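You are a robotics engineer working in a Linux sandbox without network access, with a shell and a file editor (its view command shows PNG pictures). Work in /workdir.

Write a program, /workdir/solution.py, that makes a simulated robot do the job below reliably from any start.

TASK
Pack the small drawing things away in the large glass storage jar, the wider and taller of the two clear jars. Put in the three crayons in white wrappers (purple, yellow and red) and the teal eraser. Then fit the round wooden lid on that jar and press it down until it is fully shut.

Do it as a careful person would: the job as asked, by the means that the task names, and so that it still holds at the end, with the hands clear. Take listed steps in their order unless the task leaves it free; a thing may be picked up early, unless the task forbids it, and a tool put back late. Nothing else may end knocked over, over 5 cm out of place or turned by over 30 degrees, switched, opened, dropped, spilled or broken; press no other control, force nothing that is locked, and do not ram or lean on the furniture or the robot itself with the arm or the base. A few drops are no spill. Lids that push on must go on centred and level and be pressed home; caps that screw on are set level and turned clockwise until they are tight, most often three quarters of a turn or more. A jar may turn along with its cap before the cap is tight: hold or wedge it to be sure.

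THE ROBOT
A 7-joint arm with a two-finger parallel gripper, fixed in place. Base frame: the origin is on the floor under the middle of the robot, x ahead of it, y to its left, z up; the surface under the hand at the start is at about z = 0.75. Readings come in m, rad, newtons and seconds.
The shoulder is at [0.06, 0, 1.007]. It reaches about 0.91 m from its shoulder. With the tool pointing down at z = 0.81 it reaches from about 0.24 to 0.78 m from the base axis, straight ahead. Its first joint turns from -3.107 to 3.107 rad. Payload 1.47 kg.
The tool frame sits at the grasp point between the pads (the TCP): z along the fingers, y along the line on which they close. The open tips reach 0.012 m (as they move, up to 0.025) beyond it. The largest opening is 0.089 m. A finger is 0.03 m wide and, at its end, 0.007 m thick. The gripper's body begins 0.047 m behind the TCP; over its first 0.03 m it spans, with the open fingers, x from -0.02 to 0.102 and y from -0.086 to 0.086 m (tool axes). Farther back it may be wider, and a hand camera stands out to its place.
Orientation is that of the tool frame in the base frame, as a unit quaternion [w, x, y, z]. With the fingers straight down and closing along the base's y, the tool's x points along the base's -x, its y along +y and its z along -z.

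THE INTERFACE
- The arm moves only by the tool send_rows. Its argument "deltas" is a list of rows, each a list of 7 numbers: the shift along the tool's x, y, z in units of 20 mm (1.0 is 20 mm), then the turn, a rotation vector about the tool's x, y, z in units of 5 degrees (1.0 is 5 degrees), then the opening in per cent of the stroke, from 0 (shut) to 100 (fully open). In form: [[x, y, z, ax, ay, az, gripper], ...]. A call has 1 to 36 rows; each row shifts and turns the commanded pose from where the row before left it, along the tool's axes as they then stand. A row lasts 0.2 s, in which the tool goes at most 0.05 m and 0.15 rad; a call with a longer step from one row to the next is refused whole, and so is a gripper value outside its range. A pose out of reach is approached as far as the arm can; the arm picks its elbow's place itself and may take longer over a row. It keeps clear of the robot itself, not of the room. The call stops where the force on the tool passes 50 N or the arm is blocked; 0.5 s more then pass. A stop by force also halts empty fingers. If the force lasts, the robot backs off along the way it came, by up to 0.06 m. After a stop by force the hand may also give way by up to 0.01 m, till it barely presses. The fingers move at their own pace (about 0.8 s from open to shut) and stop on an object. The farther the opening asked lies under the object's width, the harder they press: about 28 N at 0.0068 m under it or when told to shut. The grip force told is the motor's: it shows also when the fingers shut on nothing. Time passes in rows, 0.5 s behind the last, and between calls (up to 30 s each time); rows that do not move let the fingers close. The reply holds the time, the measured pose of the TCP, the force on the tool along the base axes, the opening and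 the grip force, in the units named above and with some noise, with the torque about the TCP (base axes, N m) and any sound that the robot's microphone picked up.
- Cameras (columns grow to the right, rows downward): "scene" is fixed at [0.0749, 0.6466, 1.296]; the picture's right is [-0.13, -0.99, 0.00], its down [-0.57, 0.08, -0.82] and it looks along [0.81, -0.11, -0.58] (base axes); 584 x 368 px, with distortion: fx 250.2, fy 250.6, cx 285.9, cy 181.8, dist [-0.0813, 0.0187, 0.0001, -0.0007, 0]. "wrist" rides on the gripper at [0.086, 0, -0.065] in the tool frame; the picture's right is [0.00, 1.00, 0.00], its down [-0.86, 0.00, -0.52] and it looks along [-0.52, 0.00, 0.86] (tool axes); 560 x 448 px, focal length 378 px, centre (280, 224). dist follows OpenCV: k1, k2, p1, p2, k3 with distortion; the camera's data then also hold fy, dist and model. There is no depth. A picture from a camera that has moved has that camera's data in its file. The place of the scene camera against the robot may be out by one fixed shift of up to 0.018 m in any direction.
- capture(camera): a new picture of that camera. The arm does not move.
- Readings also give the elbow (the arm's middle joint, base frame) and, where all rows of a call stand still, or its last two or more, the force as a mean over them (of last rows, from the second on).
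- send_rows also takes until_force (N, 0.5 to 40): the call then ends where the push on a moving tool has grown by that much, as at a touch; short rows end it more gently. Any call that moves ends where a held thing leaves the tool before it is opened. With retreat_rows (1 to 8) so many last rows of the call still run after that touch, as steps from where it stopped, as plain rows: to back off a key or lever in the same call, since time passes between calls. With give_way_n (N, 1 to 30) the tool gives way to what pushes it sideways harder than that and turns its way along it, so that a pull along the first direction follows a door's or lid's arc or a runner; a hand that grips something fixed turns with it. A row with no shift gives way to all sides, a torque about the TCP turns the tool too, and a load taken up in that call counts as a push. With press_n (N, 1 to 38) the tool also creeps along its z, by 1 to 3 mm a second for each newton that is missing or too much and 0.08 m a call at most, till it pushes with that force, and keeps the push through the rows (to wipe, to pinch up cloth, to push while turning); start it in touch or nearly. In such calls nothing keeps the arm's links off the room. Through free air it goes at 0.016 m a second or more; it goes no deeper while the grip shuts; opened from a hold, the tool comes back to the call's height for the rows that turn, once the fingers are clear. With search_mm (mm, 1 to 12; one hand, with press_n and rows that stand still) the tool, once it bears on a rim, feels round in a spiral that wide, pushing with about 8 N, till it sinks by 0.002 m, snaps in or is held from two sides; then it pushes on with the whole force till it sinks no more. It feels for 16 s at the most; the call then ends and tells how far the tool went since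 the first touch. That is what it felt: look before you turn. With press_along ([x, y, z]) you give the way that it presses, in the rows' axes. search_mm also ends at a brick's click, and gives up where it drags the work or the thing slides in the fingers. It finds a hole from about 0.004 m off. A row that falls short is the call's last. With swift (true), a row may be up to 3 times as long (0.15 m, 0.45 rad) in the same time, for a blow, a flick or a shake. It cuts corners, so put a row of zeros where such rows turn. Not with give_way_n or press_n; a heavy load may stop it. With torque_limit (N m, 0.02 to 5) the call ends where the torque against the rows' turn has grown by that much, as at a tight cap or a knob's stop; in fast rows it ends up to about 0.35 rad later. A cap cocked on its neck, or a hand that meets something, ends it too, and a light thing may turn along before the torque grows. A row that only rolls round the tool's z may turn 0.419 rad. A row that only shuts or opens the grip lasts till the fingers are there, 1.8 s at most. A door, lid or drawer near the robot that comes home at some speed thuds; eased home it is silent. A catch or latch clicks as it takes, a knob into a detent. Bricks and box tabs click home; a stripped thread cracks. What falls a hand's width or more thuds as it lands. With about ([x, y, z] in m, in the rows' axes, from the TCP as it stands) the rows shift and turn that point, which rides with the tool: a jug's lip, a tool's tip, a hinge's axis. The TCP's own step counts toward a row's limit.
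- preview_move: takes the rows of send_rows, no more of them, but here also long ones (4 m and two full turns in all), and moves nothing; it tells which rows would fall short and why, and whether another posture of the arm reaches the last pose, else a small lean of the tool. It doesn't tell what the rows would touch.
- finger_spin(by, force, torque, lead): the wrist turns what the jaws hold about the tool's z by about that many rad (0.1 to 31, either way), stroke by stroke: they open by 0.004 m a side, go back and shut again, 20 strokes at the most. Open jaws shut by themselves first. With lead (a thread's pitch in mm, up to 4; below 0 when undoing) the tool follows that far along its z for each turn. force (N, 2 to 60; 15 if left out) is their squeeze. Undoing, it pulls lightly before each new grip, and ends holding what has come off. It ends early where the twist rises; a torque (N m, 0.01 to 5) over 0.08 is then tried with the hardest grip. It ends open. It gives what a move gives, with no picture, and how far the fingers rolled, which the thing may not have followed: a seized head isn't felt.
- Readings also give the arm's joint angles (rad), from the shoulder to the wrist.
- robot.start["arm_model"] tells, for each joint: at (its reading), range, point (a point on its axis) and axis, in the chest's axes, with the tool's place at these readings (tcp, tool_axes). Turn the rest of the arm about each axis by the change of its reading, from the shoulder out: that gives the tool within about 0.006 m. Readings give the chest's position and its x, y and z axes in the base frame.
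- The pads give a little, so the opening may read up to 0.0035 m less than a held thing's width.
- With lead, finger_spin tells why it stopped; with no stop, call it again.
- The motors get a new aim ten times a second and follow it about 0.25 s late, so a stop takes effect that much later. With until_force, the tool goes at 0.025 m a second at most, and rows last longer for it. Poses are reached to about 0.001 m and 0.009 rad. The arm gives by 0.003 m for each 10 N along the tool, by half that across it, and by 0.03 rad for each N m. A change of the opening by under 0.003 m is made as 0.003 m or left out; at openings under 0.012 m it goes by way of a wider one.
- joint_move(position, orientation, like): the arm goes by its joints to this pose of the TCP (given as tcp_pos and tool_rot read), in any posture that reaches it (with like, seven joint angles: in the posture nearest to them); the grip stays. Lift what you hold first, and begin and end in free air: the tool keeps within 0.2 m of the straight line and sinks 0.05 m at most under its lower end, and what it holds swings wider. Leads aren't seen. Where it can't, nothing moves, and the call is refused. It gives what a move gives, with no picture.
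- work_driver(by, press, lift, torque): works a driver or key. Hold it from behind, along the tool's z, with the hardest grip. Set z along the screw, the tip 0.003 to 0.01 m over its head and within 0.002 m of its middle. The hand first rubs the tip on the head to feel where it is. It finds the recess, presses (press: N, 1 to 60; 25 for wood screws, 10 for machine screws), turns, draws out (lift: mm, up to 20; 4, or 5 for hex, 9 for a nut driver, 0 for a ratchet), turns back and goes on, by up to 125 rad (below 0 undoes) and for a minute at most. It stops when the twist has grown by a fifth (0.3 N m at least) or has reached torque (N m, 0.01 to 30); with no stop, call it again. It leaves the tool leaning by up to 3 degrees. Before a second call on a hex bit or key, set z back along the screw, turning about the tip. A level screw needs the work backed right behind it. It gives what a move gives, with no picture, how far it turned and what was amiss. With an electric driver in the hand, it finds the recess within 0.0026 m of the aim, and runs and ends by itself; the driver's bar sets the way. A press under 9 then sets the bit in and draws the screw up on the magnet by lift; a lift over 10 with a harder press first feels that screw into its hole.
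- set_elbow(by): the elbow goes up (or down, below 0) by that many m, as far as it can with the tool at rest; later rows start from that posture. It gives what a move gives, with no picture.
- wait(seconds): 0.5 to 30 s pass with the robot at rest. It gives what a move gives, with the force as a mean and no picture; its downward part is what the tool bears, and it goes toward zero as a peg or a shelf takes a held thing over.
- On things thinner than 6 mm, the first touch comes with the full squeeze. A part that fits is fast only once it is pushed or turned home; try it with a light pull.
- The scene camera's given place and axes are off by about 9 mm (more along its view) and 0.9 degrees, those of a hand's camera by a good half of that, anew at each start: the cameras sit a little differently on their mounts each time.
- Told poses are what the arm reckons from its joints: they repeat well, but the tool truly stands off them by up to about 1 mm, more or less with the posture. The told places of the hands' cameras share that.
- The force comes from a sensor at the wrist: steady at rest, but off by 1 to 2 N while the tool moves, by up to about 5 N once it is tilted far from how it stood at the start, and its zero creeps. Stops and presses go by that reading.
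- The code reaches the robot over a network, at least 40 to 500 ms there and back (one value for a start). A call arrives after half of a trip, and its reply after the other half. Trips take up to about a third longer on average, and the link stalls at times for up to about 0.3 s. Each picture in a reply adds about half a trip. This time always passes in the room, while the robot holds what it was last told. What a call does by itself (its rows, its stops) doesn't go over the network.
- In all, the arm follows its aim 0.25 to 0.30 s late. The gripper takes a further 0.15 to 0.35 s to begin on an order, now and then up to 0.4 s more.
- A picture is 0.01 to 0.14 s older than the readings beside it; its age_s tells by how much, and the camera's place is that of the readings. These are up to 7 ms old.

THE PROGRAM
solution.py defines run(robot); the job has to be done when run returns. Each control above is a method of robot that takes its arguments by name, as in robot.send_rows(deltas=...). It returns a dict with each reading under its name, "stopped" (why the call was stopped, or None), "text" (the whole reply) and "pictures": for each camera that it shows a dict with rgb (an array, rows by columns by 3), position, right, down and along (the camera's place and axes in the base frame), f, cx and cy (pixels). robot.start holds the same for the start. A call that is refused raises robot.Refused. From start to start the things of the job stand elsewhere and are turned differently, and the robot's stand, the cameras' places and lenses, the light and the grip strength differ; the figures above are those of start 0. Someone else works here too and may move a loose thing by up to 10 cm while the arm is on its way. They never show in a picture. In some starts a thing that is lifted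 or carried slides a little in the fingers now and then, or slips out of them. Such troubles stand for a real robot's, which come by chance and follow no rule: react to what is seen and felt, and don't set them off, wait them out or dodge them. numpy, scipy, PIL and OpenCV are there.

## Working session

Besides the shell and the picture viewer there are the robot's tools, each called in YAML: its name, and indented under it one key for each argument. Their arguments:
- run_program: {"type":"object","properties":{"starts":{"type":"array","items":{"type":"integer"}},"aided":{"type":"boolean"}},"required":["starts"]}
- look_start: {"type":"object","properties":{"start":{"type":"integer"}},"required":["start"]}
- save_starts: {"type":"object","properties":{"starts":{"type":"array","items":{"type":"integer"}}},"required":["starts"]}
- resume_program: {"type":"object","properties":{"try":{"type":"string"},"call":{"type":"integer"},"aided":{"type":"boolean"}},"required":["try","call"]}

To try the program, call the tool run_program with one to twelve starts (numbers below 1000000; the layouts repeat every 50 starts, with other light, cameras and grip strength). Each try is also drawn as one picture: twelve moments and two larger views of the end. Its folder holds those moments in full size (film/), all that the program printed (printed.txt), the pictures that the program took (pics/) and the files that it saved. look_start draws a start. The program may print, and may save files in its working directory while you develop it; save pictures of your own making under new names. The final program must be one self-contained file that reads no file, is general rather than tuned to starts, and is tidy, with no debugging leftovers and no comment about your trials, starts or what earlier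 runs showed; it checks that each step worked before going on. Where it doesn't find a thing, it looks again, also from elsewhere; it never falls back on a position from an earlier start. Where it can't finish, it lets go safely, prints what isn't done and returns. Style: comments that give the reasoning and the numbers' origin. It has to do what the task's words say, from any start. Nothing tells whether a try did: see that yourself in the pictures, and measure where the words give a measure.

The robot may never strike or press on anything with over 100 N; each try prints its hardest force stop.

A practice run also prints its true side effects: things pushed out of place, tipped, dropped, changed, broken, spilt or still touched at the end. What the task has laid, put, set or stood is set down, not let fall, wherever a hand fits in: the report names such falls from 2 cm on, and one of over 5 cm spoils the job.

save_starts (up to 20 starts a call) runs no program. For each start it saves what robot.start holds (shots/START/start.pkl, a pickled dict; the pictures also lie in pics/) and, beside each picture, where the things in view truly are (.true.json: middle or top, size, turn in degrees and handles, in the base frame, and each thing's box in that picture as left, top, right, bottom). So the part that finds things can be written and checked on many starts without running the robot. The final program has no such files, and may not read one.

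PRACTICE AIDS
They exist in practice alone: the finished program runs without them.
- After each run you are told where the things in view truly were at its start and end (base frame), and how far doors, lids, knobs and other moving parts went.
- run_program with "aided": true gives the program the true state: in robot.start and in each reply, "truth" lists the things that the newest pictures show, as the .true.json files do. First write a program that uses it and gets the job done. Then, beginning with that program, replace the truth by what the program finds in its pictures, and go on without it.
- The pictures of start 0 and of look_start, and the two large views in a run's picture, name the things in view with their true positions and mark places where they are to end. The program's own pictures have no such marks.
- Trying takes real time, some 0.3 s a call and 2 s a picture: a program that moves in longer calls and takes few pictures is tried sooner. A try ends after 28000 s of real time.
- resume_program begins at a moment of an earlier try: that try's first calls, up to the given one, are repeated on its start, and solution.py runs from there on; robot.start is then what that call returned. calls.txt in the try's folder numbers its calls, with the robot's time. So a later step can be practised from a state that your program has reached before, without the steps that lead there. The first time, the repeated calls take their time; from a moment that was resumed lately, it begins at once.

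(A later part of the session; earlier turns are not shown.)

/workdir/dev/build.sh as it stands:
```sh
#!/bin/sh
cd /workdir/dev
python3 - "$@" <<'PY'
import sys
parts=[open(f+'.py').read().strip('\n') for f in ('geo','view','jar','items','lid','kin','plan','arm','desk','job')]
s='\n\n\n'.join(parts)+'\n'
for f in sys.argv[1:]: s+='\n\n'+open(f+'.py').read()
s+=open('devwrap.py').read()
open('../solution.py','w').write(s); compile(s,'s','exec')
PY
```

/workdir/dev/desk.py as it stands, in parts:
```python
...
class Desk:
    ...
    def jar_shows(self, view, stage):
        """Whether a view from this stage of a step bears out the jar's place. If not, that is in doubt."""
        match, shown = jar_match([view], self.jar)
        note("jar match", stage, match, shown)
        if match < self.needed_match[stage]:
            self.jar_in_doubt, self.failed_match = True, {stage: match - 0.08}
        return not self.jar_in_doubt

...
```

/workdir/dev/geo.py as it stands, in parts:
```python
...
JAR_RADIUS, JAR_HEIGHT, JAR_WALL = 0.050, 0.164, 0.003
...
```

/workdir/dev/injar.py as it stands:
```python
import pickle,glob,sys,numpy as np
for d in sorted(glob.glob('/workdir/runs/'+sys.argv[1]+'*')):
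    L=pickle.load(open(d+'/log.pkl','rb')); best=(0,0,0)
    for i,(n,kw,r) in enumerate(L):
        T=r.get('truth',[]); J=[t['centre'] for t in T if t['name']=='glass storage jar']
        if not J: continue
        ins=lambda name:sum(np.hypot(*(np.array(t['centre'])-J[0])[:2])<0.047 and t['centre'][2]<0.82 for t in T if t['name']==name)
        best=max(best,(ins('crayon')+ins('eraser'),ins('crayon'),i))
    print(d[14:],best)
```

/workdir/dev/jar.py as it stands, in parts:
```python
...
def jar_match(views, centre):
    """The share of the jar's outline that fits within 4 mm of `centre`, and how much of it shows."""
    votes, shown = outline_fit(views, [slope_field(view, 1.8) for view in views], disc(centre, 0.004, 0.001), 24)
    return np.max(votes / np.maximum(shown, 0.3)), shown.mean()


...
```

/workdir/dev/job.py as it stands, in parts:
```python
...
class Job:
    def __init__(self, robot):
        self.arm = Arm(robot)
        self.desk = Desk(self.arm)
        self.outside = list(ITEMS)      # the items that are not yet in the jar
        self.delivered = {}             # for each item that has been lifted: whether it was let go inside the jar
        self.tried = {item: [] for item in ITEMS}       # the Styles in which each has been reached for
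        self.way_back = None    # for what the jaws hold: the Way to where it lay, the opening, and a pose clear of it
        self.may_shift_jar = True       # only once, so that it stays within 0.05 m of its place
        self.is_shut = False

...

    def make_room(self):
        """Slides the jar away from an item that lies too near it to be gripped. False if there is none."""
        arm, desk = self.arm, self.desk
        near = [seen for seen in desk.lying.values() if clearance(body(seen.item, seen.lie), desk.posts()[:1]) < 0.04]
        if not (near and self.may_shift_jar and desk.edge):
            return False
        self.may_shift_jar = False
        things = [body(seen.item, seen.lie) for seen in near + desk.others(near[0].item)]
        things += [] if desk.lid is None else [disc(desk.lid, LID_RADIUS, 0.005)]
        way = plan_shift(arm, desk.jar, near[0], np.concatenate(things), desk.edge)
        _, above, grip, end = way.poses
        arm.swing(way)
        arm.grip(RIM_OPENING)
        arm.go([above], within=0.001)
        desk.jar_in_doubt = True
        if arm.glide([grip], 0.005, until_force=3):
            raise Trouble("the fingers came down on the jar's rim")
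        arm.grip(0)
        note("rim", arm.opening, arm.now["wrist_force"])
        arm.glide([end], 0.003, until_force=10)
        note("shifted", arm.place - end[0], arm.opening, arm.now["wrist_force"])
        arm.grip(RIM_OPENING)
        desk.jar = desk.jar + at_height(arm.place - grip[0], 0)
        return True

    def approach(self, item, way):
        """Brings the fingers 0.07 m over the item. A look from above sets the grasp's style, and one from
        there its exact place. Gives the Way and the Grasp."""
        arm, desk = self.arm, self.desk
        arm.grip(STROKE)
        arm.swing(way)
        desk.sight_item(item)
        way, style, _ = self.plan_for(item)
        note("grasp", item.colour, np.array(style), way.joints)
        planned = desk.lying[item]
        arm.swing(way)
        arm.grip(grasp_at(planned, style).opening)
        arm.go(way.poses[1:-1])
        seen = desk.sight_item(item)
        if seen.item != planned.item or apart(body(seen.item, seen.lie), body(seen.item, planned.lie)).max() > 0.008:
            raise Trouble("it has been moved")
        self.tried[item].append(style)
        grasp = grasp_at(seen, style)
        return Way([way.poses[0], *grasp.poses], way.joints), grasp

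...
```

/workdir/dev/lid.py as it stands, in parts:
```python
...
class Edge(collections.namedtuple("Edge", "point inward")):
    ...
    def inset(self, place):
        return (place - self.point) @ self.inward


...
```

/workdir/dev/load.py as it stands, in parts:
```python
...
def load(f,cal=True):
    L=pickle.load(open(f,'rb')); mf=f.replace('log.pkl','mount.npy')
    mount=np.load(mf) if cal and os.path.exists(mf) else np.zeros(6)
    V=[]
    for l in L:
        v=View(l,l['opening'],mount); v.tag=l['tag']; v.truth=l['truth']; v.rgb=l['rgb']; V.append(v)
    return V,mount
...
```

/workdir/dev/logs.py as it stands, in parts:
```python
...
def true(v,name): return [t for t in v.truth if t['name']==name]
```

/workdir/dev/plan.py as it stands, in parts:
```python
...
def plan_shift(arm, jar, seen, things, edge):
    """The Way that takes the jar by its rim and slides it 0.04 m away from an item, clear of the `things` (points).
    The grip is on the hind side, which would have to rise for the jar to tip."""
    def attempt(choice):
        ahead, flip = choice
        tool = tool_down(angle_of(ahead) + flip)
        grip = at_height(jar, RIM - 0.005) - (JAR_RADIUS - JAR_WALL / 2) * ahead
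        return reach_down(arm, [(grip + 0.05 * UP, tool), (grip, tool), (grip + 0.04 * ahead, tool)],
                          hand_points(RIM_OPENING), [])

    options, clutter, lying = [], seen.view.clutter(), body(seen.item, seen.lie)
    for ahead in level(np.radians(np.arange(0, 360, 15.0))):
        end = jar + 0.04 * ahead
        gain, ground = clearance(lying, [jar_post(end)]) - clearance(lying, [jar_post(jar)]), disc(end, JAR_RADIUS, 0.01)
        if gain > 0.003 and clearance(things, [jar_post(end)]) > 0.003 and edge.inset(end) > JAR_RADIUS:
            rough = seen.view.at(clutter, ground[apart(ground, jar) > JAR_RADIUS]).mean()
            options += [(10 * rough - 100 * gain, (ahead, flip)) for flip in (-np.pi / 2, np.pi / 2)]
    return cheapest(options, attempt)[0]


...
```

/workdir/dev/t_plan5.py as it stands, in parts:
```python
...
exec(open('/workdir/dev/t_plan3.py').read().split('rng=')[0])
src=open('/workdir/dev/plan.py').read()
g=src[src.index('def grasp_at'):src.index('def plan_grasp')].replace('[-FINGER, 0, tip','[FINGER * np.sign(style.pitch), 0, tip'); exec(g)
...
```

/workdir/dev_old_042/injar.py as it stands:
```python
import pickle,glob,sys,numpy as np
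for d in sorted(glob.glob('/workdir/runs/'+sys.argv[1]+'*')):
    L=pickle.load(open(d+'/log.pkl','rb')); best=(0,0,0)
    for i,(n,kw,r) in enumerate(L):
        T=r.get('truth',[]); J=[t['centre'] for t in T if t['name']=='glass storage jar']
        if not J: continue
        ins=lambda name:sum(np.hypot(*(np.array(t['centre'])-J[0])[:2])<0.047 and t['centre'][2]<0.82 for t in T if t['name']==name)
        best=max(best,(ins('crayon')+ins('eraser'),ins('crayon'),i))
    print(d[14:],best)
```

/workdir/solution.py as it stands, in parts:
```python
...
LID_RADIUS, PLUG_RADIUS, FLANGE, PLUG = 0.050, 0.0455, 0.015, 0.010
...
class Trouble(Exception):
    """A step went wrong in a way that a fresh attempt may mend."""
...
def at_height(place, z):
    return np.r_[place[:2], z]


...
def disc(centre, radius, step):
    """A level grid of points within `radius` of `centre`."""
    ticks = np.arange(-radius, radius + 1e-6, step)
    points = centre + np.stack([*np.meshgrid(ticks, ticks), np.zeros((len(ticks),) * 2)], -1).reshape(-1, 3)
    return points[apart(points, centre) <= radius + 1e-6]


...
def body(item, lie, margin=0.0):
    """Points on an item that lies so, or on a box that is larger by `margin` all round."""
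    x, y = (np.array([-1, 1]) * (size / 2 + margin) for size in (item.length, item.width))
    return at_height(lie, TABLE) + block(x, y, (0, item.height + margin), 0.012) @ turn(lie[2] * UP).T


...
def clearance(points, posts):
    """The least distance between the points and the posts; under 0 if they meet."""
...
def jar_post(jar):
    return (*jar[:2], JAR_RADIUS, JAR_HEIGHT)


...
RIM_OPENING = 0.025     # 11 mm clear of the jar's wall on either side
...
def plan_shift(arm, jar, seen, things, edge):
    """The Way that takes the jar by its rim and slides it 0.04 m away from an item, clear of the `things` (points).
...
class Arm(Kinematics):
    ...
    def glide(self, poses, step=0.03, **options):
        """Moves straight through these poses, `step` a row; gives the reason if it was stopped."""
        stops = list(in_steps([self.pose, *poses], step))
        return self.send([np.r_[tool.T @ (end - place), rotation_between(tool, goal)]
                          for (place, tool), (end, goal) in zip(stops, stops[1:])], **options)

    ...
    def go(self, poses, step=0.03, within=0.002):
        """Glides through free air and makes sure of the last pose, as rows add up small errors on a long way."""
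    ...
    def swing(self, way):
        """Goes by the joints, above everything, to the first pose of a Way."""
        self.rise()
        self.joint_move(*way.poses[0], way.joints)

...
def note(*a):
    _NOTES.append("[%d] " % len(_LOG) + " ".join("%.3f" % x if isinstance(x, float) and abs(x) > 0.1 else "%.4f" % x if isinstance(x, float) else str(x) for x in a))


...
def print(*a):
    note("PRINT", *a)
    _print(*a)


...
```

```bash
cd /workdir; for s in 7 8 9; do echo "== $s"; grep -E "HARNESS|\] rim|shifted|PRINT|plan_shift|\] jar \[|gained" runs/044_start$s/notes.txt | cut -c1-150 | head -24; tail -1 runs/044_start$s/notes.txt; done; python3 dev/injar.py 044 2>&1 | tail
```

```text
== 7
[19] jar [0.2757 0.4627 0.75  ] [0.276  0.4624 0.75  ] 0.841 9.569 False
[19] HARNESS 3 [0.1804 0.5211 0.75  ] teal
[26] rim 0.0000 [0.1, 0.2, 0.2]
[28] shifted [-0.0014  0.0005  0.0001] 0.0000 [0.7, -0.6, 0.6]
[42] jar [0.1804 0.5211 0.75  ] [0.182  0.5255 0.75  ] -0.0074 9.459 (np.float64(-0.007250563085986851), np.float64(9.163621053890308))
[60] jar [0.2352 0.484  0.75  ] [0.2354 0.4839 0.75  ] 0.810 9.417 (np.float64(0.03978199658707824), np.float64(9.4115122269611))
[60] HARNESS jar [ 0.055  -0.0372  0.    ]
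[82] gained 175.0
[106] gained 196.0
[130] gained 1783.0
[158] jar [0.2354 0.4839 0.75  ] [0.2353 0.4837 0.75  ] 0.732 9.395 (np.float64(0.7275536929422248), np.float64(9.400305507945369))
[168] gained 434.0
[229] True
== 8
[19] jar [0.5329 0.4173 0.75  ] [0.5332 0.4174 0.75  ] 0.712 9.600 False
[19] HARNESS 1 [0.3975 0.3799 0.75  ] teal
[27] rim 0.0052 [0.0, 0.2, 0.2]
[29] shifted [-0.0004 -0.0002 -0.001 ] 0.0052 [0.5, -0.3, 0.3]
[43] jar [0.3975 0.3799 0.75  ] [0.3983 0.3807 0.75  ] 0.672 9.600 (np.float64(0.66538351305377), np.float64(9.600000000000003))
[43] HARNESS jar [0.0009 0.0008 0.    ]
[55] PRINT purple crayon: it slipped out of the fingers; trying again
[88] gained 226.0
[112] gained 332.0
[126] PRINT red crayon: it slipped out of the fingers; trying again
[149] PRINT red crayon: it slipped out of the fingers; trying again
[182] gained 280.0
[183] plan plan_shift -3.995
[188] rim 0.0064 [-0.1, -0.1, 0.0]
[189] shifted [-0.0001  0.0004  0.0007] 0.0064 [-1.3, -0.5, 0.2]
[201] jar [0.4329 0.4011 0.75  ] [0.4299 0.4005 0.75  ] 0.663 9.591 (np.float64(0.6595500710831254), np.float64(9.574235690369902))
[223] gained 1165.0
[285] True
== 9
[19] jar [0.2618 0.4184 0.75  ] [0.2615 0.4185 0.75  ] 0.743 9.531 False
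[19] HARNESS 1 [0.3111 0.5392 0.75  ] yellow
[26] rim 0.0059 [-0.3, 0.4, 0.2]
[28] shifted [0.0001 0.0014 0.0009] 0.0059 [-0.1, -0.4, 1.1]
[42] jar [0.3111 0.5392 0.75  ] [0.3085 0.5401 0.75  ] 0.749 8.094 (np.float64(0.7536692189558406), np.float64(8.076972307477682))
[42] HARNESS jar [-0.0027  0.0008  0.    ]
[64] gained 63.0
[88] gained 228.0
[112] gained 322.0
[113] plan plan_shift -3.996
[119] rim 0.0059 [-0.1, -0.7, -0.1]
[120] shifted [-0.0004  0.0001  0.    ] 0.0059 [-0.5, 0.7, -0.1]
[132] jar [0.3286 0.5051 0.75  ] [0.3275 0.508  0.75  ] 0.704 8.508 (np.float64(0.7041840323907683), np.float64(8.571772693452383))
[143] PRINT yellow crayon: the fingers missed it; trying again
[167] gained 564.0
[229] True
044_start10 (np.int64(0), np.int64(0), 18)
044_start7 (np.int64(4), 3, 228)
044_start8 (4, 3, 284)
044_start9 (4, 3, 228)
```

```bash
cd /workdir; python3 - <<'PY'
p='dev/job.py'; s=open(p).read()
s=s.replace('''        self.may_shift_jar = True       # only once, so that it stays within 0.05 m of its place
''','''        self.shift_tries = 3            # at sliding the jar, which is done only once: it is to stay within 0.05 m
''')
old=s[s.index("    def make_room(self):"):s.index("    def approach(self, item, way):")]
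new='''    def make_room(self):
        """Slides the jar away from an item that lies too near it to be gripped. False if that cannot help."""
        arm, desk = self.arm, self.desk
        near = [seen for seen in desk.lying.values() if clearance(body(seen.item, seen.lie), jar_post(desk.jar)) < 0.04]
        if not (near and self.shift_tries and desk.edge):
            return False
        self.shift_tries -= 1
        things = [body(seen.item, seen.lie) for seen in desk.lying.values()]
        things += [] if desk.lid is None else [disc(desk.lid, LID_RADIUS, 0.005)]
        way = plan_shift(arm, desk.jar, near[0], np.concatenate(things), desk.edge)
        _, above, grip, end = way.poses
        arm.swing(way)
        arm.grip(RIM_OPENING)
        arm.go([above], within=0.001)
        desk.jar_in_doubt = True
        if arm.glide([grip], 0.005, until_force=3):
            raise Trouble("the fingers came down on the jar's rim")
        arm.grip(0)
        note("rim", arm.opening, arm.now["wrist_force"])
        if arm.loaded:      # the curved wall keeps the flat pads some 6 mm apart
            arm.glide([end], 0.003, until_force=10)     # the jar slides at about 1 N
            self.shift_tries, desk.jar = 0, desk.jar + at_height(arm.place - grip[0], 0)
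        arm.grip(RIM_OPENING)
        return True

'''
s=s.replace(old,new); open(p,'w').write(s)
PY
cat > dev/final.py <<'EOF'
"""Builds the final solution.py: the parts without their note() lines; reports long lines and unused names."""
import ast, sys, re
parts=[open(f'/workdir/dev/{f}.py').read().strip('\n') for f in ('geo','view','jar','items','lid','kin','plan','arm','desk','job')]
s='\n\n\n'.join(parts)+'\n'
s=''.join(l for l in s.splitlines(True) if not l.lstrip().startswith('note('))
assert 'note(' not in s
tree=ast.parse(s)
for i,l in enumerate(s.splitlines(),1):
    if len(l)>120: print('long',i,len(l),l.strip()[:70])
    if l!=l.rstrip(): print('trailing',i)
for fn in ast.walk(tree):
    if isinstance(fn,ast.FunctionDef):
        st={n.id for n in ast.walk(fn) if isinstance(n,ast.Name) and isinstance(n.ctx,ast.Store)}|{a.arg for a in fn.args.args}
        ld={n.id for n in ast.walk(fn) if isinstance(n,ast.Name) and isinstance(n.ctx,ast.Load)}
        un=st-ld-{'_','self'}
        if un: print('unused in',fn.name,un)
names=[n.name for n in ast.walk(tree) if isinstance(n,(ast.FunctionDef,ast.ClassDef))]
names+=[t.id for n in tree.body if isinstance(n,ast.Assign) for t in ast.walk(n.targets[0]) if isinstance(t,ast.Name)]
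names+=[(a.asname or a.name) for n in tree.body if isinstance(n,(ast.Import,ast.ImportFrom)) for a in n.names]
used={n.id for n in ast.walk(tree) if isinstance(n,ast.Name) and isinstance(n.ctx,ast.Load)}|{n.attr for n in ast.walk(tree) if isinstance(n,ast.Attribute) and isinstance(n.ctx,ast.Load)}
print('never used:',sorted(set(names)-used-{'__init__','run'}))
attrs={n.attr for n in ast.walk(tree) if isinstance(n,ast.Attribute) and isinstance(n.ctx,ast.Store)}
print('attributes never read:',sorted(attrs-used))
import builtins
stored={n.id for n in ast.walk(tree) if isinstance(n,ast.Name) and isinstance(n.ctx,ast.Store)}|set(names)|{a.arg for n in ast.walk(tree) if isinstance(n,ast.arguments) for a in n.args+[x for x in (n.vararg,n.kwarg) if x]}|{n.name for n in ast.walk(tree) if isinstance(n,ast.ExceptHandler)}
print('undefined:',sorted({n.id for n in ast.walk(tree) if isinstance(n,ast.Name)}-stored-set(dir(builtins))))
open(sys.argv[1] if len(sys.argv)>1 else '/workdir/solution.py','w').write(s); print(len(s.splitlines()),'lines')
EOF
python3 dev/final.py /tmp/final.py
```

```text
long 881 121 gain, ground = clearance(lying, [jar_post(end)]) - clearance(lying, [j
unused in jar_shows {'shown'}
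never used: []
attributes never read: []
undefined: []
1773 lines
```

```bash
cd /workdir; python3 - <<'PY'
p='dev/plan.py'; s=open(p).read()
s=s.replace('''        gain, ground = clearance(lying, [jar_post(end)]) - clearance(lying, [jar_post(jar)]), disc(end, JAR_RADIUS, 0.01)
        if gain > 0.003 and clearance(things, [jar_post(end)]) > 0.003 and edge.inset(end) > JAR_RADIUS:
''','''        gain, ground = clearance(lying, jar_post(end)) - clearance(lying, jar_post(jar)), disc(end, JAR_RADIUS, 0.01)
        if gain > 0.003 and clearance(things, jar_post(end)) > 0.003 and edge.inset(end) > JAR_RADIUS:
''')
open(p,'w').write(s)
p='dev/desk.py'; s=open(p).read()
s=s.replace('''        match, shown = jar_match([view], self.jar)
        note("jar match", stage, match, shown)
''','''        match = jar_match([view], self.jar)[0]
        note("jar match", stage, match)
''')
open(p,'w').write(s)
PY
python3 dev/final.py /tmp/final.py; dev/build.sh; cat dev/brief.sh dev/injar.py
```

```text
never used: []
attributes never read: []
undefined: []
1773 lines
#!/bin/sh
# brief.sh RUNPREFIX: the unusual lines of each run's notes
cd /workdir/runs
for d in $1*; do echo "== $d"; grep -v -E "\] (cal|enter|plan|grasp|sight (purple|yellow|red|teal)|down|lower|lid face|jar watch|jar match (over|inside)|gained [0-9]{2,}|grip 0.0(07|08|2)|flange)|changed by as much" $d/notes.txt | cut -c1-170; done
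import pickle,glob,sys,numpy as np
for d in sorted(glob.glob('/workdir/runs/'+sys.argv[1]+'*')):
    L=pickle.load(open(d+'/log.pkl','rb')); best=(0,0,0)
    for i,(n,kw,r) in enumerate(L):
        T=r.get('truth',[]); J=[t['centre'] for t in T if t['name']=='glass storage jar']
        if not J: continue
        ins=lambda name:sum(np.hypot(*(np.array(t['centre'])-J[0])[:2])<0.047 and t['centre'][2]<0.82 for t in T if t['name']==name)
        best=max(best,(ins('crayon')+ins('eraser'),ins('crayon'),i))
    print(d[14:],best)
```

run_program:
  starts: [138,100,101,102,103,104,105,106,107,108]
  aided: true

```text
start 138: the program ran to its end; ended at 387 s after 186 calls; force stops 0; side effects: none; picture: runs/045_start138/film.png
truly, at the start (base frame, m): crayon middle [0.421, 0.273, 0.754], turned -163.0 degrees; glass storage jar middle [0.496, 0.387, 0.832], turned -92.0 degrees; crayon middle [0.126, 0.564, 0.754], turned -102.0 degrees; crayon middle [0.192, 0.683, 0.754], turned 42.0 degrees; eraser middle [0.31, 0.547, 0.756], turned -70.0 degrees
truly, at the end (base frame, m): crayon middle [0.495, 0.389, 0.759], turned 59.0 degrees; glass storage jar middle [0.497, 0.387, 0.832], turned -93.0 degrees; crayon middle [0.494, 0.378, 0.777], turned -9.0 degrees; eraser middle [0.489, 0.401, 0.772], turned 179.0 degrees; lid middle [0.497, 0.387, 0.917], turned 171.0 degrees; blue paintbrush middle [0.73, 0.366, 0.852], turned -5.0 degrees; wooden paint box lid middle [0.627, 0.577, 0.837], turned to 112.0 degrees (shut 0.0, open 112.0); green paintbrush middle [0.759, 0.324, 0.851], turned -126.0 degrees; glass jar middle [0.696, 0.477, 0.802], turned 135.0 degrees; yellow paintbrush middle [0.78, 0.37, 0.852], turned 115.0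 degrees; brush pot middle [0.757, 0.354, 0.805], turned 135.0 degrees; bamboo slats middle [0.515, 0.658, 0.763], turned to 100.2 degrees (shut 100.0, open 0.0); bamboo slats middle [0.517, 0.655, 0.756], turned to 57.9 degrees (shut 58.0, open 0.0); bamboo slats middle [0.505, 0.667, 0.762], turned to 47.8 degrees (shut 48.0, open 0.0); bamboo slats middle [0.502, 0.67, 0.751], turned to -0.0 degrees (shut 30.0, open 0.0); bamboo slats middle [0.494, 0.678, 0.756], turned to -8.8 degrees (shut -9.0, open 0.0)
truly, parts that move: wooden paint box lid turns from 0 (shut) to 112 (open) degrees: 112 at the start, 112 to 112 on the way, 112 at the end; brass hook turns from 0 (shut) to 80 (open) degrees: 80 at the start, 80 to 80 on the way, 80 at the end; bamboo slats turns from 100 (shut) to 0 (open) degrees: 100.2 at the start, 100.2 to 100.2 on the way, 100.2 at the end; bamboo slats turns from 58 (shut) to 0 (open) degrees: 57.9 at the start, 57.9 to 57.9 on the way, 57.9 at the end; bamboo slats turns from 48 (shut) to 0 (open) degrees: 47.8 at the start, 47.8 to 47.8 on the way, 47.8 at the end; bamboo slats turns from 30 (shut) to 0 (open) degrees: -0 at the start, -0 to -0 on the way, -0 at the end; bamboo slats turns from -9 (shut) to 0 (open) degrees: -8.8 at the start, -8.8 to -8.8 on the way, -8.8 at the end; bamboo slats turns from -17 (shut) to 0 (open) degrees: -17 at the start, -17 to -17 on the way, -17 at the end
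done: all four things are in the jar, and it is shut

start 100: the program ran to its end; ended at 371 s after 197 calls; force stops 0; side effects: none; picture: runs/045_start100/film.png
truly, at the start (base frame, m): crayon middle [0.363, 0.521, 0.754], turned -15.0 degrees; glass storage jar middle [0.695, 0.258, 0.832], turned 48.0 degrees; crayon middle [0.281, 0.588, 0.754], turned 14.0 degrees; crayon middle [0.363, 0.315, 0.754], turned 62.0 degrees; eraser middle [0.473, 0.397, 0.756], turned 29.0 degrees; lid middle [0.608, 0.156, 0.763], turned 135.0 degrees
truly, at the end (base frame, m): crayon middle [0.7, 0.256, 0.762], turned 63.0 degrees; glass storage jar middle [0.695, 0.258, 0.832], turned 48.0 degrees; crayon middle [0.701, 0.264, 0.769], turned -41.0 degrees; crayon middle [0.685, 0.271, 0.778], turned 41.0 degrees; eraser middle [0.69, 0.244, 0.775], turned 8.0 degrees; lid middle [0.695, 0.258, 0.917], turned 150.0 degrees; brush pot middle [0.827, 0.283, 0.805], turned 135.0 degrees; glass jar middle [0.767, 0.407, 0.802], turned 135.0 degrees; wooden paint box lid middle [0.697, 0.506, 0.837], turned to 112.0 degrees (shut 0.0, open 112.0)
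truly, parts that move: wooden paint box lid turns from 0 (shut) to 112 (open) degrees: 112 at the start, 112 to 112 on the way, 112 at the end; brass hook turns from 0 (shut) to 80 (open) degrees: 80 at the start, 80 to 80 on the way, 80 at the end; bamboo slats turns from 100 (shut) to 0 (open) degrees: 100.2 at the start, 100.2 to 100.2 on the way, 100.2 at the end; bamboo slats turns from 58 (shut) to 0 (open) degrees: 57.9 at the start, 57.9 to 57.9 on the way, 57.9 at the end; bamboo slats turns from 48 (shut) to 0 (open) degrees: 47.8 at the start, 47.8 to 47.8 on the way, 47.8 at the end; bamboo slats turns from 62 (shut) to 0 (open) degrees: 62.3 at the start, 62.3 to 62.3 on the way, 62.3 at the end; bamboo slats turns from 30 (shut) to 0 (open) degrees: 2.3 at the start, 2.3 to 2.3 on the way, 2.3 at the end; bamboo slats turns from 34 (shut) to 0 (open) degrees: 33.7 at the start, 33.7 to 33.7 on the way, 33.7 at the end
done: all four things are in the jar, and it is shut

start 101: the program ran to its end; ended at 361 s after 218 calls; force stops 0; side effects: none; picture: runs/045_start101/film.png
truly, at the start (base frame, m): crayon middle [0.202, 0.555, 0.754], turned -121.0 degrees; glass storage jar middle [0.428, 0.319, 0.832], turned 36.0 degrees; crayon middle [0.429, 0.558, 0.754], turned 92.0 degrees; crayon middle [0.125, 0.699, 0.754], turned -117.0 degrees; eraser middle [0.251, 0.678, 0.756], turned -54.0 degrees
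truly, at the end (base frame, m): crayon middle [0.427, 0.321, 0.759], turned 35.0 degrees; glass storage jar middle [0.428, 0.319, 0.832], turned 36.0 degrees; crayon middle [0.425, 0.314, 0.766], turned -37.0 degrees; crayon middle [0.433, 0.309, 0.772], turned -153.0 degrees; eraser middle [0.434, 0.332, 0.773], turned -105.0 degrees; lid middle [0.428, 0.319, 0.917], turned 178.0 degrees; blue paintbrush middle [0.801, 0.366, 0.852], turned -5.0 degrees; wooden paint box lid middle [0.697, 0.577, 0.837], turned to 112.0 degrees (shut 0.0, open 112.0); green paintbrush middle [0.83, 0.324, 0.851], turned -126.0 degrees
truly, parts that move: wooden paint box lid turns from 0 (shut) to 112 (open) degrees: 112 at the start, 112 to 112 on the way, 112 at the end; bamboo slats turns from 100 (shut) to 0 (open) degrees: 100.2 at the start, 100.2 to 100.2 on the way, 100.2 at the end; bamboo slats turns from 58 (shut) to 0 (open) degrees: 57.9 at the start, 57.9 to 57.9 on the way, 57.9 at the end; bamboo slats turns from 48 (shut) to 0 (open) degrees: 47.8 at the start, 47.8 to 47.8 on the way, 47.8 at the end; bamboo slats turns from 30 (shut) to 0 (open) degrees: -0 at the start, -0 to -0 on the way, -0 at the end; bamboo slats turns from -9 (shut) to 0 (open) degrees: -8.8 at the start, -8.8 to -8.8 on the way, -8.8 at the end; bamboo slats turns from 115 (shut) to 0 (open) degrees: 115.5 at the start, 115.5 to 115.5 on the way, 115.5 at the end; bamboo slats turns from 62 (shut) to 0 (open) degrees: 62.3 at the start, 62.3 to 62.3 on the way, 62.3 at the end
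red crayon: the fingers missed it; trying again
done: all four things are in the jar, and it is shut

start 102: the program ran to its end; ended at 411 s after 236 calls; force stops 0; side effects: none; picture: runs/045_start102/film.png
truly, at the start (base frame, m): crayon middle [0.344, 0.407, 0.754], turned 63.0 degrees; glass storage jar middle [0.472, 0.346, 0.832], turned 167.0 degrees; crayon middle [0.183, 0.462, 0.754], turned 126.0 degrees; crayon middle [0.288, 0.496, 0.754], turned -2.0 degrees; eraser middle [0.249, 0.581, 0.756], turned 2.0 degrees
truly, at the end (base frame, m): crayon middle [0.478, 0.34, 0.762], turned -127.0 degrees; glass storage jar middle [0.472, 0.346, 0.832], turned 167.0 degrees; crayon middle [0.469, 0.347, 0.759], turned -122.0 degrees; eraser middle [0.452, 0.356, 0.769], turned -119.0 degrees; lid middle [0.472, 0.346, 0.917], turned -178.0 degrees; wooden paint box lid middle [0.662, 0.542, 0.837], turned to 112.0 degrees (shut 0.0, open 112.0); blue paintbrush middle [0.765, 0.331, 0.852], turned -5.0 degrees; green paintbrush middle [0.795, 0.288, 0.851], turned -126.0 degrees; glass jar middle [0.732, 0.442, 0.802], turned 135.0 degrees; yellow paintbrush middle [0.815, 0.334, 0.852], turned 115.0 degrees; bamboo slats middle [0.55, 0.622, 0.763], turned to 100.2 degrees (shut 100.0, open 0.0); bamboo slats middle [0.552, 0.62, 0.756], turned to 57.9 degrees (shut 58.0, open 0.0); bamboo slats middle [0.541, 0.632, 0.762], turned to 47.8 degrees (shut 48.0, open 0.0); brush pot middle [0.792, 0.318, 0.805], turned 135.0 degrees; bamboo slats middle [0.529, 0.643, 0.756], turned to -8.8 degrees (shut -9.0, open 0.0); bamboo slats middle [0.517, 0.655, 0.754], turned to -17.0 degrees (shut -17.0, open 0.0)
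truly, parts that move: wooden paint box lid turns from 0 (shut) to 112 (open) degrees: 112 at the start, 112 to 112 on the way, 112 at the end; brass hook turns from 0 (shut) to 80 (open) degrees: 80 at the start, 80 to 80 on the way, 80 at the end; bamboo slats turns from 100 (shut) to 0 (open) degrees: 100.2 at the start, 100.2 to 100.2 on the way, 100.2 at the end; bamboo slats turns from 58 (shut) to 0 (open) degrees: 57.9 at the start, 57.9 to 57.9 on the way, 57.9 at the end; bamboo slats turns from 48 (shut) to 0 (open) degrees: 47.8 at the start, 47.8 to 47.8 on the way, 47.8 at the end; bamboo slats turns from 30 (shut) to 0 (open) degrees: -0 at the start, -0 to -0 on the way, -0 at the end; bamboo slats turns from -9 (shut) to 0 (open) degrees: -8.8 at the start, -8.8 to -8.8 on the way, -8.8 at the end; bamboo slats turns from -17 (shut) to 0 (open) degrees: -17 at the start, -17 to -17 on the way, -17 at the end
yellow crayon: the fingers missed it; trying again
red crayon: it slipped out of the fingers; trying again
teal eraser: it slipped out of the fingers; trying again
done: all four things are in the jar, and it is shut

start 103: the program ran to its end; ended at 342 s after 205 calls; force stops 0; side effects: none; picture: runs/045_start103/film.png
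truly, at the start (base frame, m): crayon middle [0.376, 0.441, 0.754], turned 29.0 degrees; glass storage jar middle [0.354, 0.279, 0.832], turned -122.0 degrees; crayon middle [0.237, 0.493, 0.754], turned 122.0 degrees; crayon middle [0.154, 0.648, 0.754], turned -108.0 degrees; eraser middle [0.179, 0.397, 0.756], turned 105.0 degrees; brass hook middle [0.565, 0.533, 0.899], turned to 80.0 degrees (shut 0.0, open 80.0); lid middle [0.502, 0.191, 0.763], turned 135.0 degrees
truly, at the end (base frame, m): glass storage jar middle [0.354, 0.279, 0.832], turned -122.0 degrees; crayon middle [0.353, 0.273, 0.766], turned -179.0 degrees; crayon middle [0.363, 0.281, 0.77], turned -78.0 degrees; eraser middle [0.353, 0.293, 0.776], turned -118.0 degrees; lid middle [0.354, 0.279, 0.917], turned 175.0 degrees; brass hook middle [0.565, 0.533, 0.899], turned to 80.0 degrees (shut 0.0, open 80.0); blue paintbrush middle [0.694, 0.331, 0.852], turned -5.0 degrees; wooden paint box lid middle [0.591, 0.542, 0.837], turned to 112.0 degrees (shut 0.0, open 112.0); green paintbrush middle [0.724, 0.288, 0.851], turned -126.0 degrees; glass jar middle [0.661, 0.442, 0.802], turned 135.0 degrees; yellow paintbrush middle [0.745, 0.334, 0.852], turned 115.0 degrees
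truly, parts that move: brass hook turns from 0 (shut) to 80 (open) degrees: 80 at the start, 80 to 80 on the way, 80 at the end; wooden paint box lid turns from 0 (shut) to 112 (open) degrees: 112 at the start, 112 to 112 on the way, 112 at the end; water mist bottle trigger turns from 0 (shut) to 20 (open) degrees: -0 at the start, -0 to -0 on the way, -0 at the end; bamboo slats turns from 100 (shut) to 0 (open) degrees: 100.2 at the start, 100.2 to 100.2 on the way, 100.2 at the end; bamboo slats turns from 58 (shut) to 0 (open) degrees: 57.9 at the start, 57.9 to 57.9 on the way, 57.9 at the end; bamboo slats turns from 48 (shut) to 0 (open) degrees: 47.8 at the start, 47.8 to 47.8 on the way, 47.8 at the end; bamboo slats turns from 30 (shut) to 0 (open) degrees: -0 at the start, -0 to -0 on the way, -0 at the end; bamboo slats turns from -9 (shut) to 0 (open) degrees: -8.8 at the start, -8.8 to -8.8 on the way, -8.8 at the end
done: all four things are in the jar, and it is shut

start 104: the program ran to its end; ended at 411 s after 197 calls; force stops 0; side effects: none; picture: runs/045_start104/film.png
truly, at the start (base frame, m): crayon middle [0.325, 0.32, 0.754], turned 117.0 degrees; glass storage jar middle [0.346, 0.458, 0.832], turned 149.0 degrees; crayon middle [0.353, 0.612, 0.754], turned -94.0 degrees; crayon middle [0.203, 0.534, 0.754], turned -68.0 degrees; eraser middle [0.521, 0.455, 0.756], turned 102.0 degrees
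truly, at the end (base frame, m): crayon middle [0.349, 0.457, 0.759], turned -111.0 degrees; glass storage jar middle [0.347, 0.458, 0.832], turned 149.0 degrees; crayon middle [0.347, 0.456, 0.771], turned -162.0 degrees; crayon middle [0.344, 0.46, 0.764], turned -115.0 degrees; eraser middle [0.366, 0.448, 0.761], turned 64.0 degrees; lid middle [0.347, 0.458, 0.917], turned -163.0 degrees; brass hook middle [0.671, 0.498, 0.899], turned to 80.0 degrees (shut 0.0, open 80.0); bamboo slats middle [0.501, 0.671, 0.764], turned to 2.3 degrees (shut 30.0, open 0.0); bamboo slats middle [0.514, 0.659, 0.759], turned to 33.7 degrees (shut 34.0, open 0.0); bamboo slats middle [0.488, 0.684, 0.763], turned to 62.3 degrees (shut 62.0, open 0.0); bamboo slats middle [0.576, 0.596, 0.762], turned to 47.8 degrees (shut 48.0, open 0.0); bamboo slats middle [0.525, 0.647, 0.754], turned to -33.7 degrees (shut -34.0, open 0.0); bamboo slats middle [0.541, 0.632, 0.754], turned to 0.0 degrees (shut 30.0, open 0.0); bamboo slats middle [0.585, 0.587, 0.763], turned to 100.2 degrees (shut 100.0, open 0.0); bamboo slats middle [0.565, 0.608, 0.756], turned to -8.8 degrees (shut -9.0, open 0.0); bamboo slats middle [0.553, 0.62, 0.754], turned to -17.0 degrees (shut -17.0, open 0.0)
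truly, parts that move: brass hook turns from 0 (shut) to 80 (open) degrees: 80 at the start, 80 to 80 on the way, 80 at the end; wooden paint box lid turns from 0 (shut) to 112 (open) degrees: 112 at the start, 112 to 112 on the way, 112 at the end; bamboo slats turns from 100 (shut) to 0 (open) degrees: 100.2 at the start, 100.2 to 100.2 on the way, 100.2 at the end; bamboo slats turns from 48 (shut) to 0 (open) degrees: 47.8 at the start, 47.8 to 47.8 on the way, 47.8 at the end; bamboo slats turns from 58 (shut) to 0 (open) degrees: 57.9 at the start, 57.9 to 57.9 on the way, 57.9 at the end; bamboo slats turns from -9 (shut) to 0 (open) degrees: -8.8 at the start, -8.8 to -8.8 on the way, -8.8 at the end; bamboo slats turns from 30 (shut) to 0 (open) degrees: -0 at the start, -0 to -0 on the way, -0 at the end; bamboo slats turns from -17 (shut) to 0 (open) degrees: -17 at the start, -17 to -17 on the way, -17 at the end
yellow crayon: it slipped out of the fingers; trying again
done: all four things are in the jar, and it is shut

start 105: the program ran to its end; ended at 379 s after 177 calls; force stops 0; side effects: none; picture: runs/045_start105/film.png
truly, at the start (base frame, m): crayon middle [0.375, 0.296, 0.754], turned -166.0 degrees; glass storage jar middle [0.442, 0.192, 0.832], turned -153.0 degrees; crayon middle [0.315, 0.421, 0.754], turned 91.0 degrees; crayon middle [0.105, 0.523, 0.754], turned -107.0 degrees; eraser middle [0.173, 0.581, 0.756], turned 117.0 degrees
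truly, at the end (base frame, m): crayon middle [0.446, 0.196, 0.764], turned -31.0 degrees; glass storage jar middle [0.442, 0.192, 0.832], turned -153.0 degrees; crayon middle [0.441, 0.189, 0.759], turned 160.0 degrees; crayon middle [0.436, 0.193, 0.769], turned 79.0 degrees; eraser middle [0.456, 0.174, 0.775], turned 37.0 degrees; lid middle [0.442, 0.192, 0.917], turned 164.0 degrees; brush pot middle [0.792, 0.247, 0.805], turned 135.0 degrees
truly, parts that move: wooden paint box lid turns from 0 (shut) to 112 (open) degrees: 112 at the start, 112 to 112 on the way, 112 at the end; bamboo slats turns from 100 (shut) to 0 (open) degrees: 100.2 at the start, 100.2 to 100.2 on the way, 100.2 at the end; bamboo slats turns from 48 (shut) to 0 (open) degrees: 47.8 at the start, 47.8 to 47.8 on the way, 47.8 at the end; brass hook turns from 0 (shut) to 80 (open) degrees: 80 at the start, 80 to 80 on the way, 80 at the end; bamboo slats turns from 58 (shut) to 0 (open) degrees: 57.9 at the start, 57.9 to 57.9 on the way, 57.9 at the end; bamboo slats turns from 30 (shut) to 0 (open) degrees: -0 at the start, -0 to -0 on the way, -0 at the end; bamboo slats turns from -9 (shut) to 0 (open) degrees: -8.8 at the start, -8.8 to -8.8 on the way, -8.8 at the end; bamboo slats turns from -17 (shut) to 0 (open) degrees: -17 at the start, -17 to -17 on the way, -17 at the end
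done: all four things are in the jar, and it is shut

start 106: the program ran to its end; ended at 338 s after 188 calls; force stops 0; side effects: none; picture: runs/045_start106/film.png
truly, at the start (base frame, m): crayon middle [0.339, 0.378, 0.754], turned 63.0 degrees; glass storage jar middle [0.582, 0.367, 0.832], turned 81.0 degrees; crayon middle [0.263, 0.485, 0.754], turned -125.0 degrees; crayon middle [0.465, 0.385, 0.754], turned -136.0 degrees; eraser middle [0.421, 0.309, 0.756], turned 165.0 degrees
truly, at the end (base frame, m): crayon middle [0.581, 0.367, 0.759], turned 131.0 degrees; glass storage jar middle [0.582, 0.367, 0.832], turned 81.0 degrees; crayon middle [0.584, 0.363, 0.767], turned -150.0 degrees; crayon middle [0.575, 0.371, 0.772], turned -124.0 degrees; eraser middle [0.58, 0.39, 0.775], turned -176.0 degrees; lid middle [0.582, 0.367, 0.917], turned 173.0 degrees; blue paintbrush middle [0.801, 0.295, 0.852], turned -5.0 degrees; green paintbrush middle [0.83, 0.253, 0.851], turned -126.0 degrees; bamboo slats middle [0.585, 0.587, 0.763], turned to 100.2 degrees (shut 100.0, open 0.0); brush pot middle [0.827, 0.283, 0.805], turned 135.0 degrees; bamboo slats middle [0.588, 0.585, 0.756], turned to 57.9 degrees (shut 58.0, open 0.0); bamboo slats middle [0.576, 0.596, 0.762], turned to 47.8 degrees (shut 48.0, open 0.0); bamboo slats middle [0.573, 0.599, 0.751], turned to -0.0 degrees (shut 30.0, open 0.0); bamboo slats middle [0.565, 0.608, 0.756], turned to -8.8 degrees (shut -9.0, open 0.0); bamboo slats middle [0.553, 0.62, 0.754], turned to -17.0 degrees (shut -17.0, open 0.0); bamboo brush roll middle [0.548, 0.624, 0.751], turned 135.0 degrees
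truly, parts that move: wooden paint box lid turns from 0 (shut) to 112 (open) degrees: 112 at the start, 112 to 112 on the way, 112 at the end; brass hook turns from 0 (shut) to 80 (open) degrees: 80 at the start, 80 to 80 on the way, 80 at the end; bamboo slats turns from 100 (shut) to 0 (open) degrees: 100.2 at the start, 100.2 to 100.2 on the way, 100.2 at the end; bamboo slats turns from 58 (shut) to 0 (open) degrees: 57.9 at the start, 57.9 to 57.9 on the way, 57.9 at the end; bamboo slats turns from 48 (shut) to 0 (open) degrees: 47.8 at the start, 47.8 to 47.8 on the way, 47.8 at the end; bamboo slats turns from 30 (shut) to 0 (open) degrees: -0 at the start, -0 to -0 on the way, -0 at the end; bamboo slats turns from -9 (shut) to 0 (open) degrees: -8.8 at the start, -8.8 to -8.8 on the way, -8.8 at the end; bamboo slats turns from -17 (shut) to 0 (open) degrees: -17 at the start, -17 to -17 on the way, -17 at the end
teal eraser: the fingers missed it; trying again
done: all four things are in the jar, and it is shut

start 107: the program ran to its end; ended at 487 s after 262 calls; force stops 0; side effects: none; picture: runs/045_start107/film.png
truly, at the start (base frame, m): crayon middle [0.422, 0.284, 0.754], turned 74.0 degrees; glass storage jar middle [0.276, 0.463, 0.832], turned 138.0 degrees; crayon middle [0.238, 0.687, 0.754], turned -75.0 degrees; crayon middle [0.1, 0.7, 0.754], turned 22.0 degrees; eraser middle [0.186, 0.59, 0.756], turned -20.0 degrees
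truly, at the end (base frame, m): crayon middle [0.278, 0.464, 0.759], turned 63.0 degrees; glass storage jar middle [0.277, 0.463, 0.832], turned 138.0 degrees; crayon middle [0.28, 0.467, 0.767], turned 138.0 degrees; lid middle [0.277, 0.463, 0.917], turned -154.0 degrees; brass hook middle [0.6, 0.568, 0.899], turned to 80.0 degrees (shut 0.0, open 80.0); bamboo slats middle [0.505, 0.667, 0.762], turned to 47.8 degrees (shut 48.0, open 0.0); bamboo slats middle [0.515, 0.658, 0.763], turned to 100.2 degrees (shut 100.0, open 0.0); eraser middle [0.325, 0.764, 0.756], turned 165.0 degrees; bamboo slats middle [0.494, 0.678, 0.756], turned to -8.8 degrees (shut -9.0, open 0.0); wooden paint box lid middle [0.627, 0.577, 0.837], turned to 112.0 degrees (shut 0.0, open 112.0); bamboo slats middle [0.482, 0.69, 0.754], turned to -17.0 degrees (shut -17.0, open 0.0); bamboo slats middle [0.47, 0.702, 0.754], turned to 0.0 degrees (shut 30.0, open 0.0); bamboo slats middle [0.43, 0.742, 0.764], turned to 2.3 degrees (shut 30.0, open 0.0); bamboo slats middle [0.443, 0.73, 0.759], turned to 33.7 degrees (shut 34.0, open 0.0); bamboo slats middle [0.502, 0.67, 0.751], turned to -0.0 degrees (shut 30.0, open 0.0); bamboo brush roll middle [0.477, 0.695, 0.751], turned 135.0 degrees
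truly, parts that move: brass hook turns from 0 (shut) to 80 (open) degrees: 80 at the start, 80 to 80 on the way, 80 at the end; wooden paint box lid turns from 0 (shut) to 112 (open) degrees: 112 at the start, 112 to 112 on the way, 112 at the end; bamboo slats turns from 100 (shut) to 0 (open) degrees: 100.2 at the start, 100.2 to 100.2 on the way, 100.2 at the end; bamboo slats turns from 48 (shut) to 0 (open) degrees: 47.8 at the start, 47.8 to 47.8 on the way, 47.8 at the end; bamboo slats turns from 58 (shut) to 0 (open) degrees: 57.9 at the start, 57.9 to 57.9 on the way, 57.9 at the end; bamboo slats turns from 30 (shut) to 0 (open) degrees: 2.3 at the start, 2.3 to 2.3 on the way, 2.3 at the end; bamboo slats turns from 34 (shut) to 0 (open) degrees: 33.7 at the start, 33.7 to 33.7 on the way, 33.7 at the end; bamboo slats turns from -9 (shut) to 0 (open) degrees: -8.8 at the start, -8.8 to -8.8 on the way, -8.8 at the end
purple crayon: it slipped out of the fingers; trying again
purple crayon: it slipped out of the fingers; trying again
purple crayon: the fingers missed it; trying again
done: all four things are in the jar, and it is shut

start 108: the program ran to its end; ended at 321 s after 176 calls; force stops 0; side effects: none; picture: runs/045_start108/film.png
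truly, at the start (base frame, m): crayon middle [0.246, 0.448, 0.754], turned -155.0 degrees; glass storage jar middle [0.535, 0.417, 0.832], turned 156.0 degrees; crayon middle [0.204, 0.501, 0.754], turned -173.0 degrees; crayon middle [0.245, 0.722, 0.754], turned -46.0 degrees; eraser middle [0.334, 0.363, 0.756], turned -74.0 degrees
truly, at the end (base frame, m): crayon middle [0.525, 0.453, 0.797], turned 19.0 degrees; glass storage jar middle [0.535, 0.417, 0.832], turned 156.0 degrees; crayon middle [0.535, 0.414, 0.759], turned 19.0 degrees; crayon middle [0.535, 0.418, 0.766], turned -18.0 degrees; eraser middle [0.525, 0.437, 0.769], turned -154.0 degrees; lid middle [0.535, 0.417, 0.917], turned -180.0 degrees; blue paintbrush middle [0.73, 0.366, 0.852], turned -5.0 degrees; wooden paint box lid middle [0.627, 0.577, 0.837], turned to 112.0 degrees (shut 0.0, open 112.0); green paintbrush middle [0.759, 0.324, 0.851], turned -126.0 degrees; glass jar middle [0.697, 0.477, 0.802], turned 135.0 degrees; yellow paintbrush middle [0.78, 0.37, 0.852], turned 115.0 degrees; brush pot middle [0.757, 0.354, 0.805], turned 135.0 degrees; bamboo slats middle [0.515, 0.658, 0.763], turned to 100.2 degrees (shut 100.0, open 0.0); bamboo slats middle [0.517, 0.655, 0.756], turned to 57.9 degrees (shut 58.0, open 0.0); bamboo slats middle [0.505, 0.667, 0.762], turned to 47.8 degrees (shut 48.0, open 0.0); bamboo slats middle [0.502, 0.67, 0.751], turned to -0.0 degrees (shut 30.0, open 0.0)
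truly, parts that move: wooden paint box lid turns from 0 (shut) to 112 (open) degrees: 112 at the start, 112 to 112 on the way, 112 at the end; brass hook turns from 0 (shut) to 80 (open) degrees: 80 at the start, 80 to 80 on the way, 80 at the end; bamboo slats turns from 100 (shut) to 0 (open) degrees: 100.2 at the start, 100.2 to 100.2 on the way, 100.2 at the end; bamboo slats turns from 58 (shut) to 0 (open) degrees: 57.9 at the start, 57.9 to 57.9 on the way, 57.9 at the end; bamboo slats turns from 48 (shut) to 0 (open) degrees: 47.8 at the start, 47.8 to 47.8 on the way, 47.8 at the end; bamboo slats turns from 30 (shut) to 0 (open) degrees: -0 at the start, -0 to -0 on the way, -0 at the end; bamboo slats turns from -9 (shut) to 0 (open) degrees: -8.8 at the start, -8.8 to -8.8 on the way, -8.8 at the end; bamboo slats turns from -17 (shut) to 0 (open) degrees: -17 at the start, -17 to -17 on the way, -17 at the end
done: all four things are in the jar, and it is shut
```

```bash
cd /workdir; python3 dev/injar.py 045; python3 - <<'PY'
import pickle,json,glob
for c in glob.glob('shots/7/pics/*.true.json'):
    for t in json.load(open(c))['things']:
        if t['name']=='eraser': print(c,t)
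PY
grep -E "gained|PRINT|heard|feel|press|draw" runs/045_start107/notes.txt | cut -c1-150
```

```text
045_start100 (4, 3, 197)
045_start101 (4, 3, 218)
045_start102 (4, 3, 236)
045_start103 (4, 3, 205)
045_start104 (4, 3, 196)
045_start105 (4, 3, 177)
045_start106 (4, 3, 188)
045_start107 (np.int64(4), 3, 262)
045_start108 (4, 3, 176)
045_start138 (4, 3, 182)
shots/7/pics/000_wrist.true.json {'name': 'eraser', 'centre': [0.186, 0.59, 0.756], 'size': [0.062, 0.022, 0.012], 'yaw': -20.0, 'tilt': 0, 'foot_top_z': [0.75, 0.762], 'box': [422, 171, 463, 217]}
shots/7/pics/000_scene.true.json {'name': 'eraser', 'centre': [0.186, 0.59, 0.756], 'size': [0.062, 0.022, 0.012], 'yaw': -20.0, 'tilt': 0, 'foot_top_z': [0.75, 0.762], 'box': [307, 266, 334, 284]}
[31]     heard: thud
[31] PRINT purple crayon: it slipped out of the fingers; trying again
[53] PRINT purple crayon: it slipped out of the fingers; trying again
[76] PRINT purple crayon: the fingers missed it; trying again
[100] gained 214.0
[124] gained 217.0
[163] gained 662.0
[199] gained 2369.0
[243] plan plan_press 0.0000
[251] feel [-0.0003  0.0004  0.0019] [0.4, 0.5, 1.1]
[255] press 12 [ 0.0017 -0.0002  0.001 ] [-0.0001  0.0008 -0.0009] [-2.7, 0.5, 11.9] False
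[256]     heard: snap
[256] press 20 [ 0.001  -0.      0.0004] [-0.0008  0.001  -0.0015] [-4.5, -1.5, 21.0] True
[257] press 28 [0.0014 0.0001 0.0004] [-0.0004  0.0011 -0.0015] [-6.6, -2.5, 28.2] True
[262] feel [0.0012 0.0001 0.0003] [0.5, 0.5, 0.7]
[263] PRINT done: all four things are in the jar, and it is shut
```

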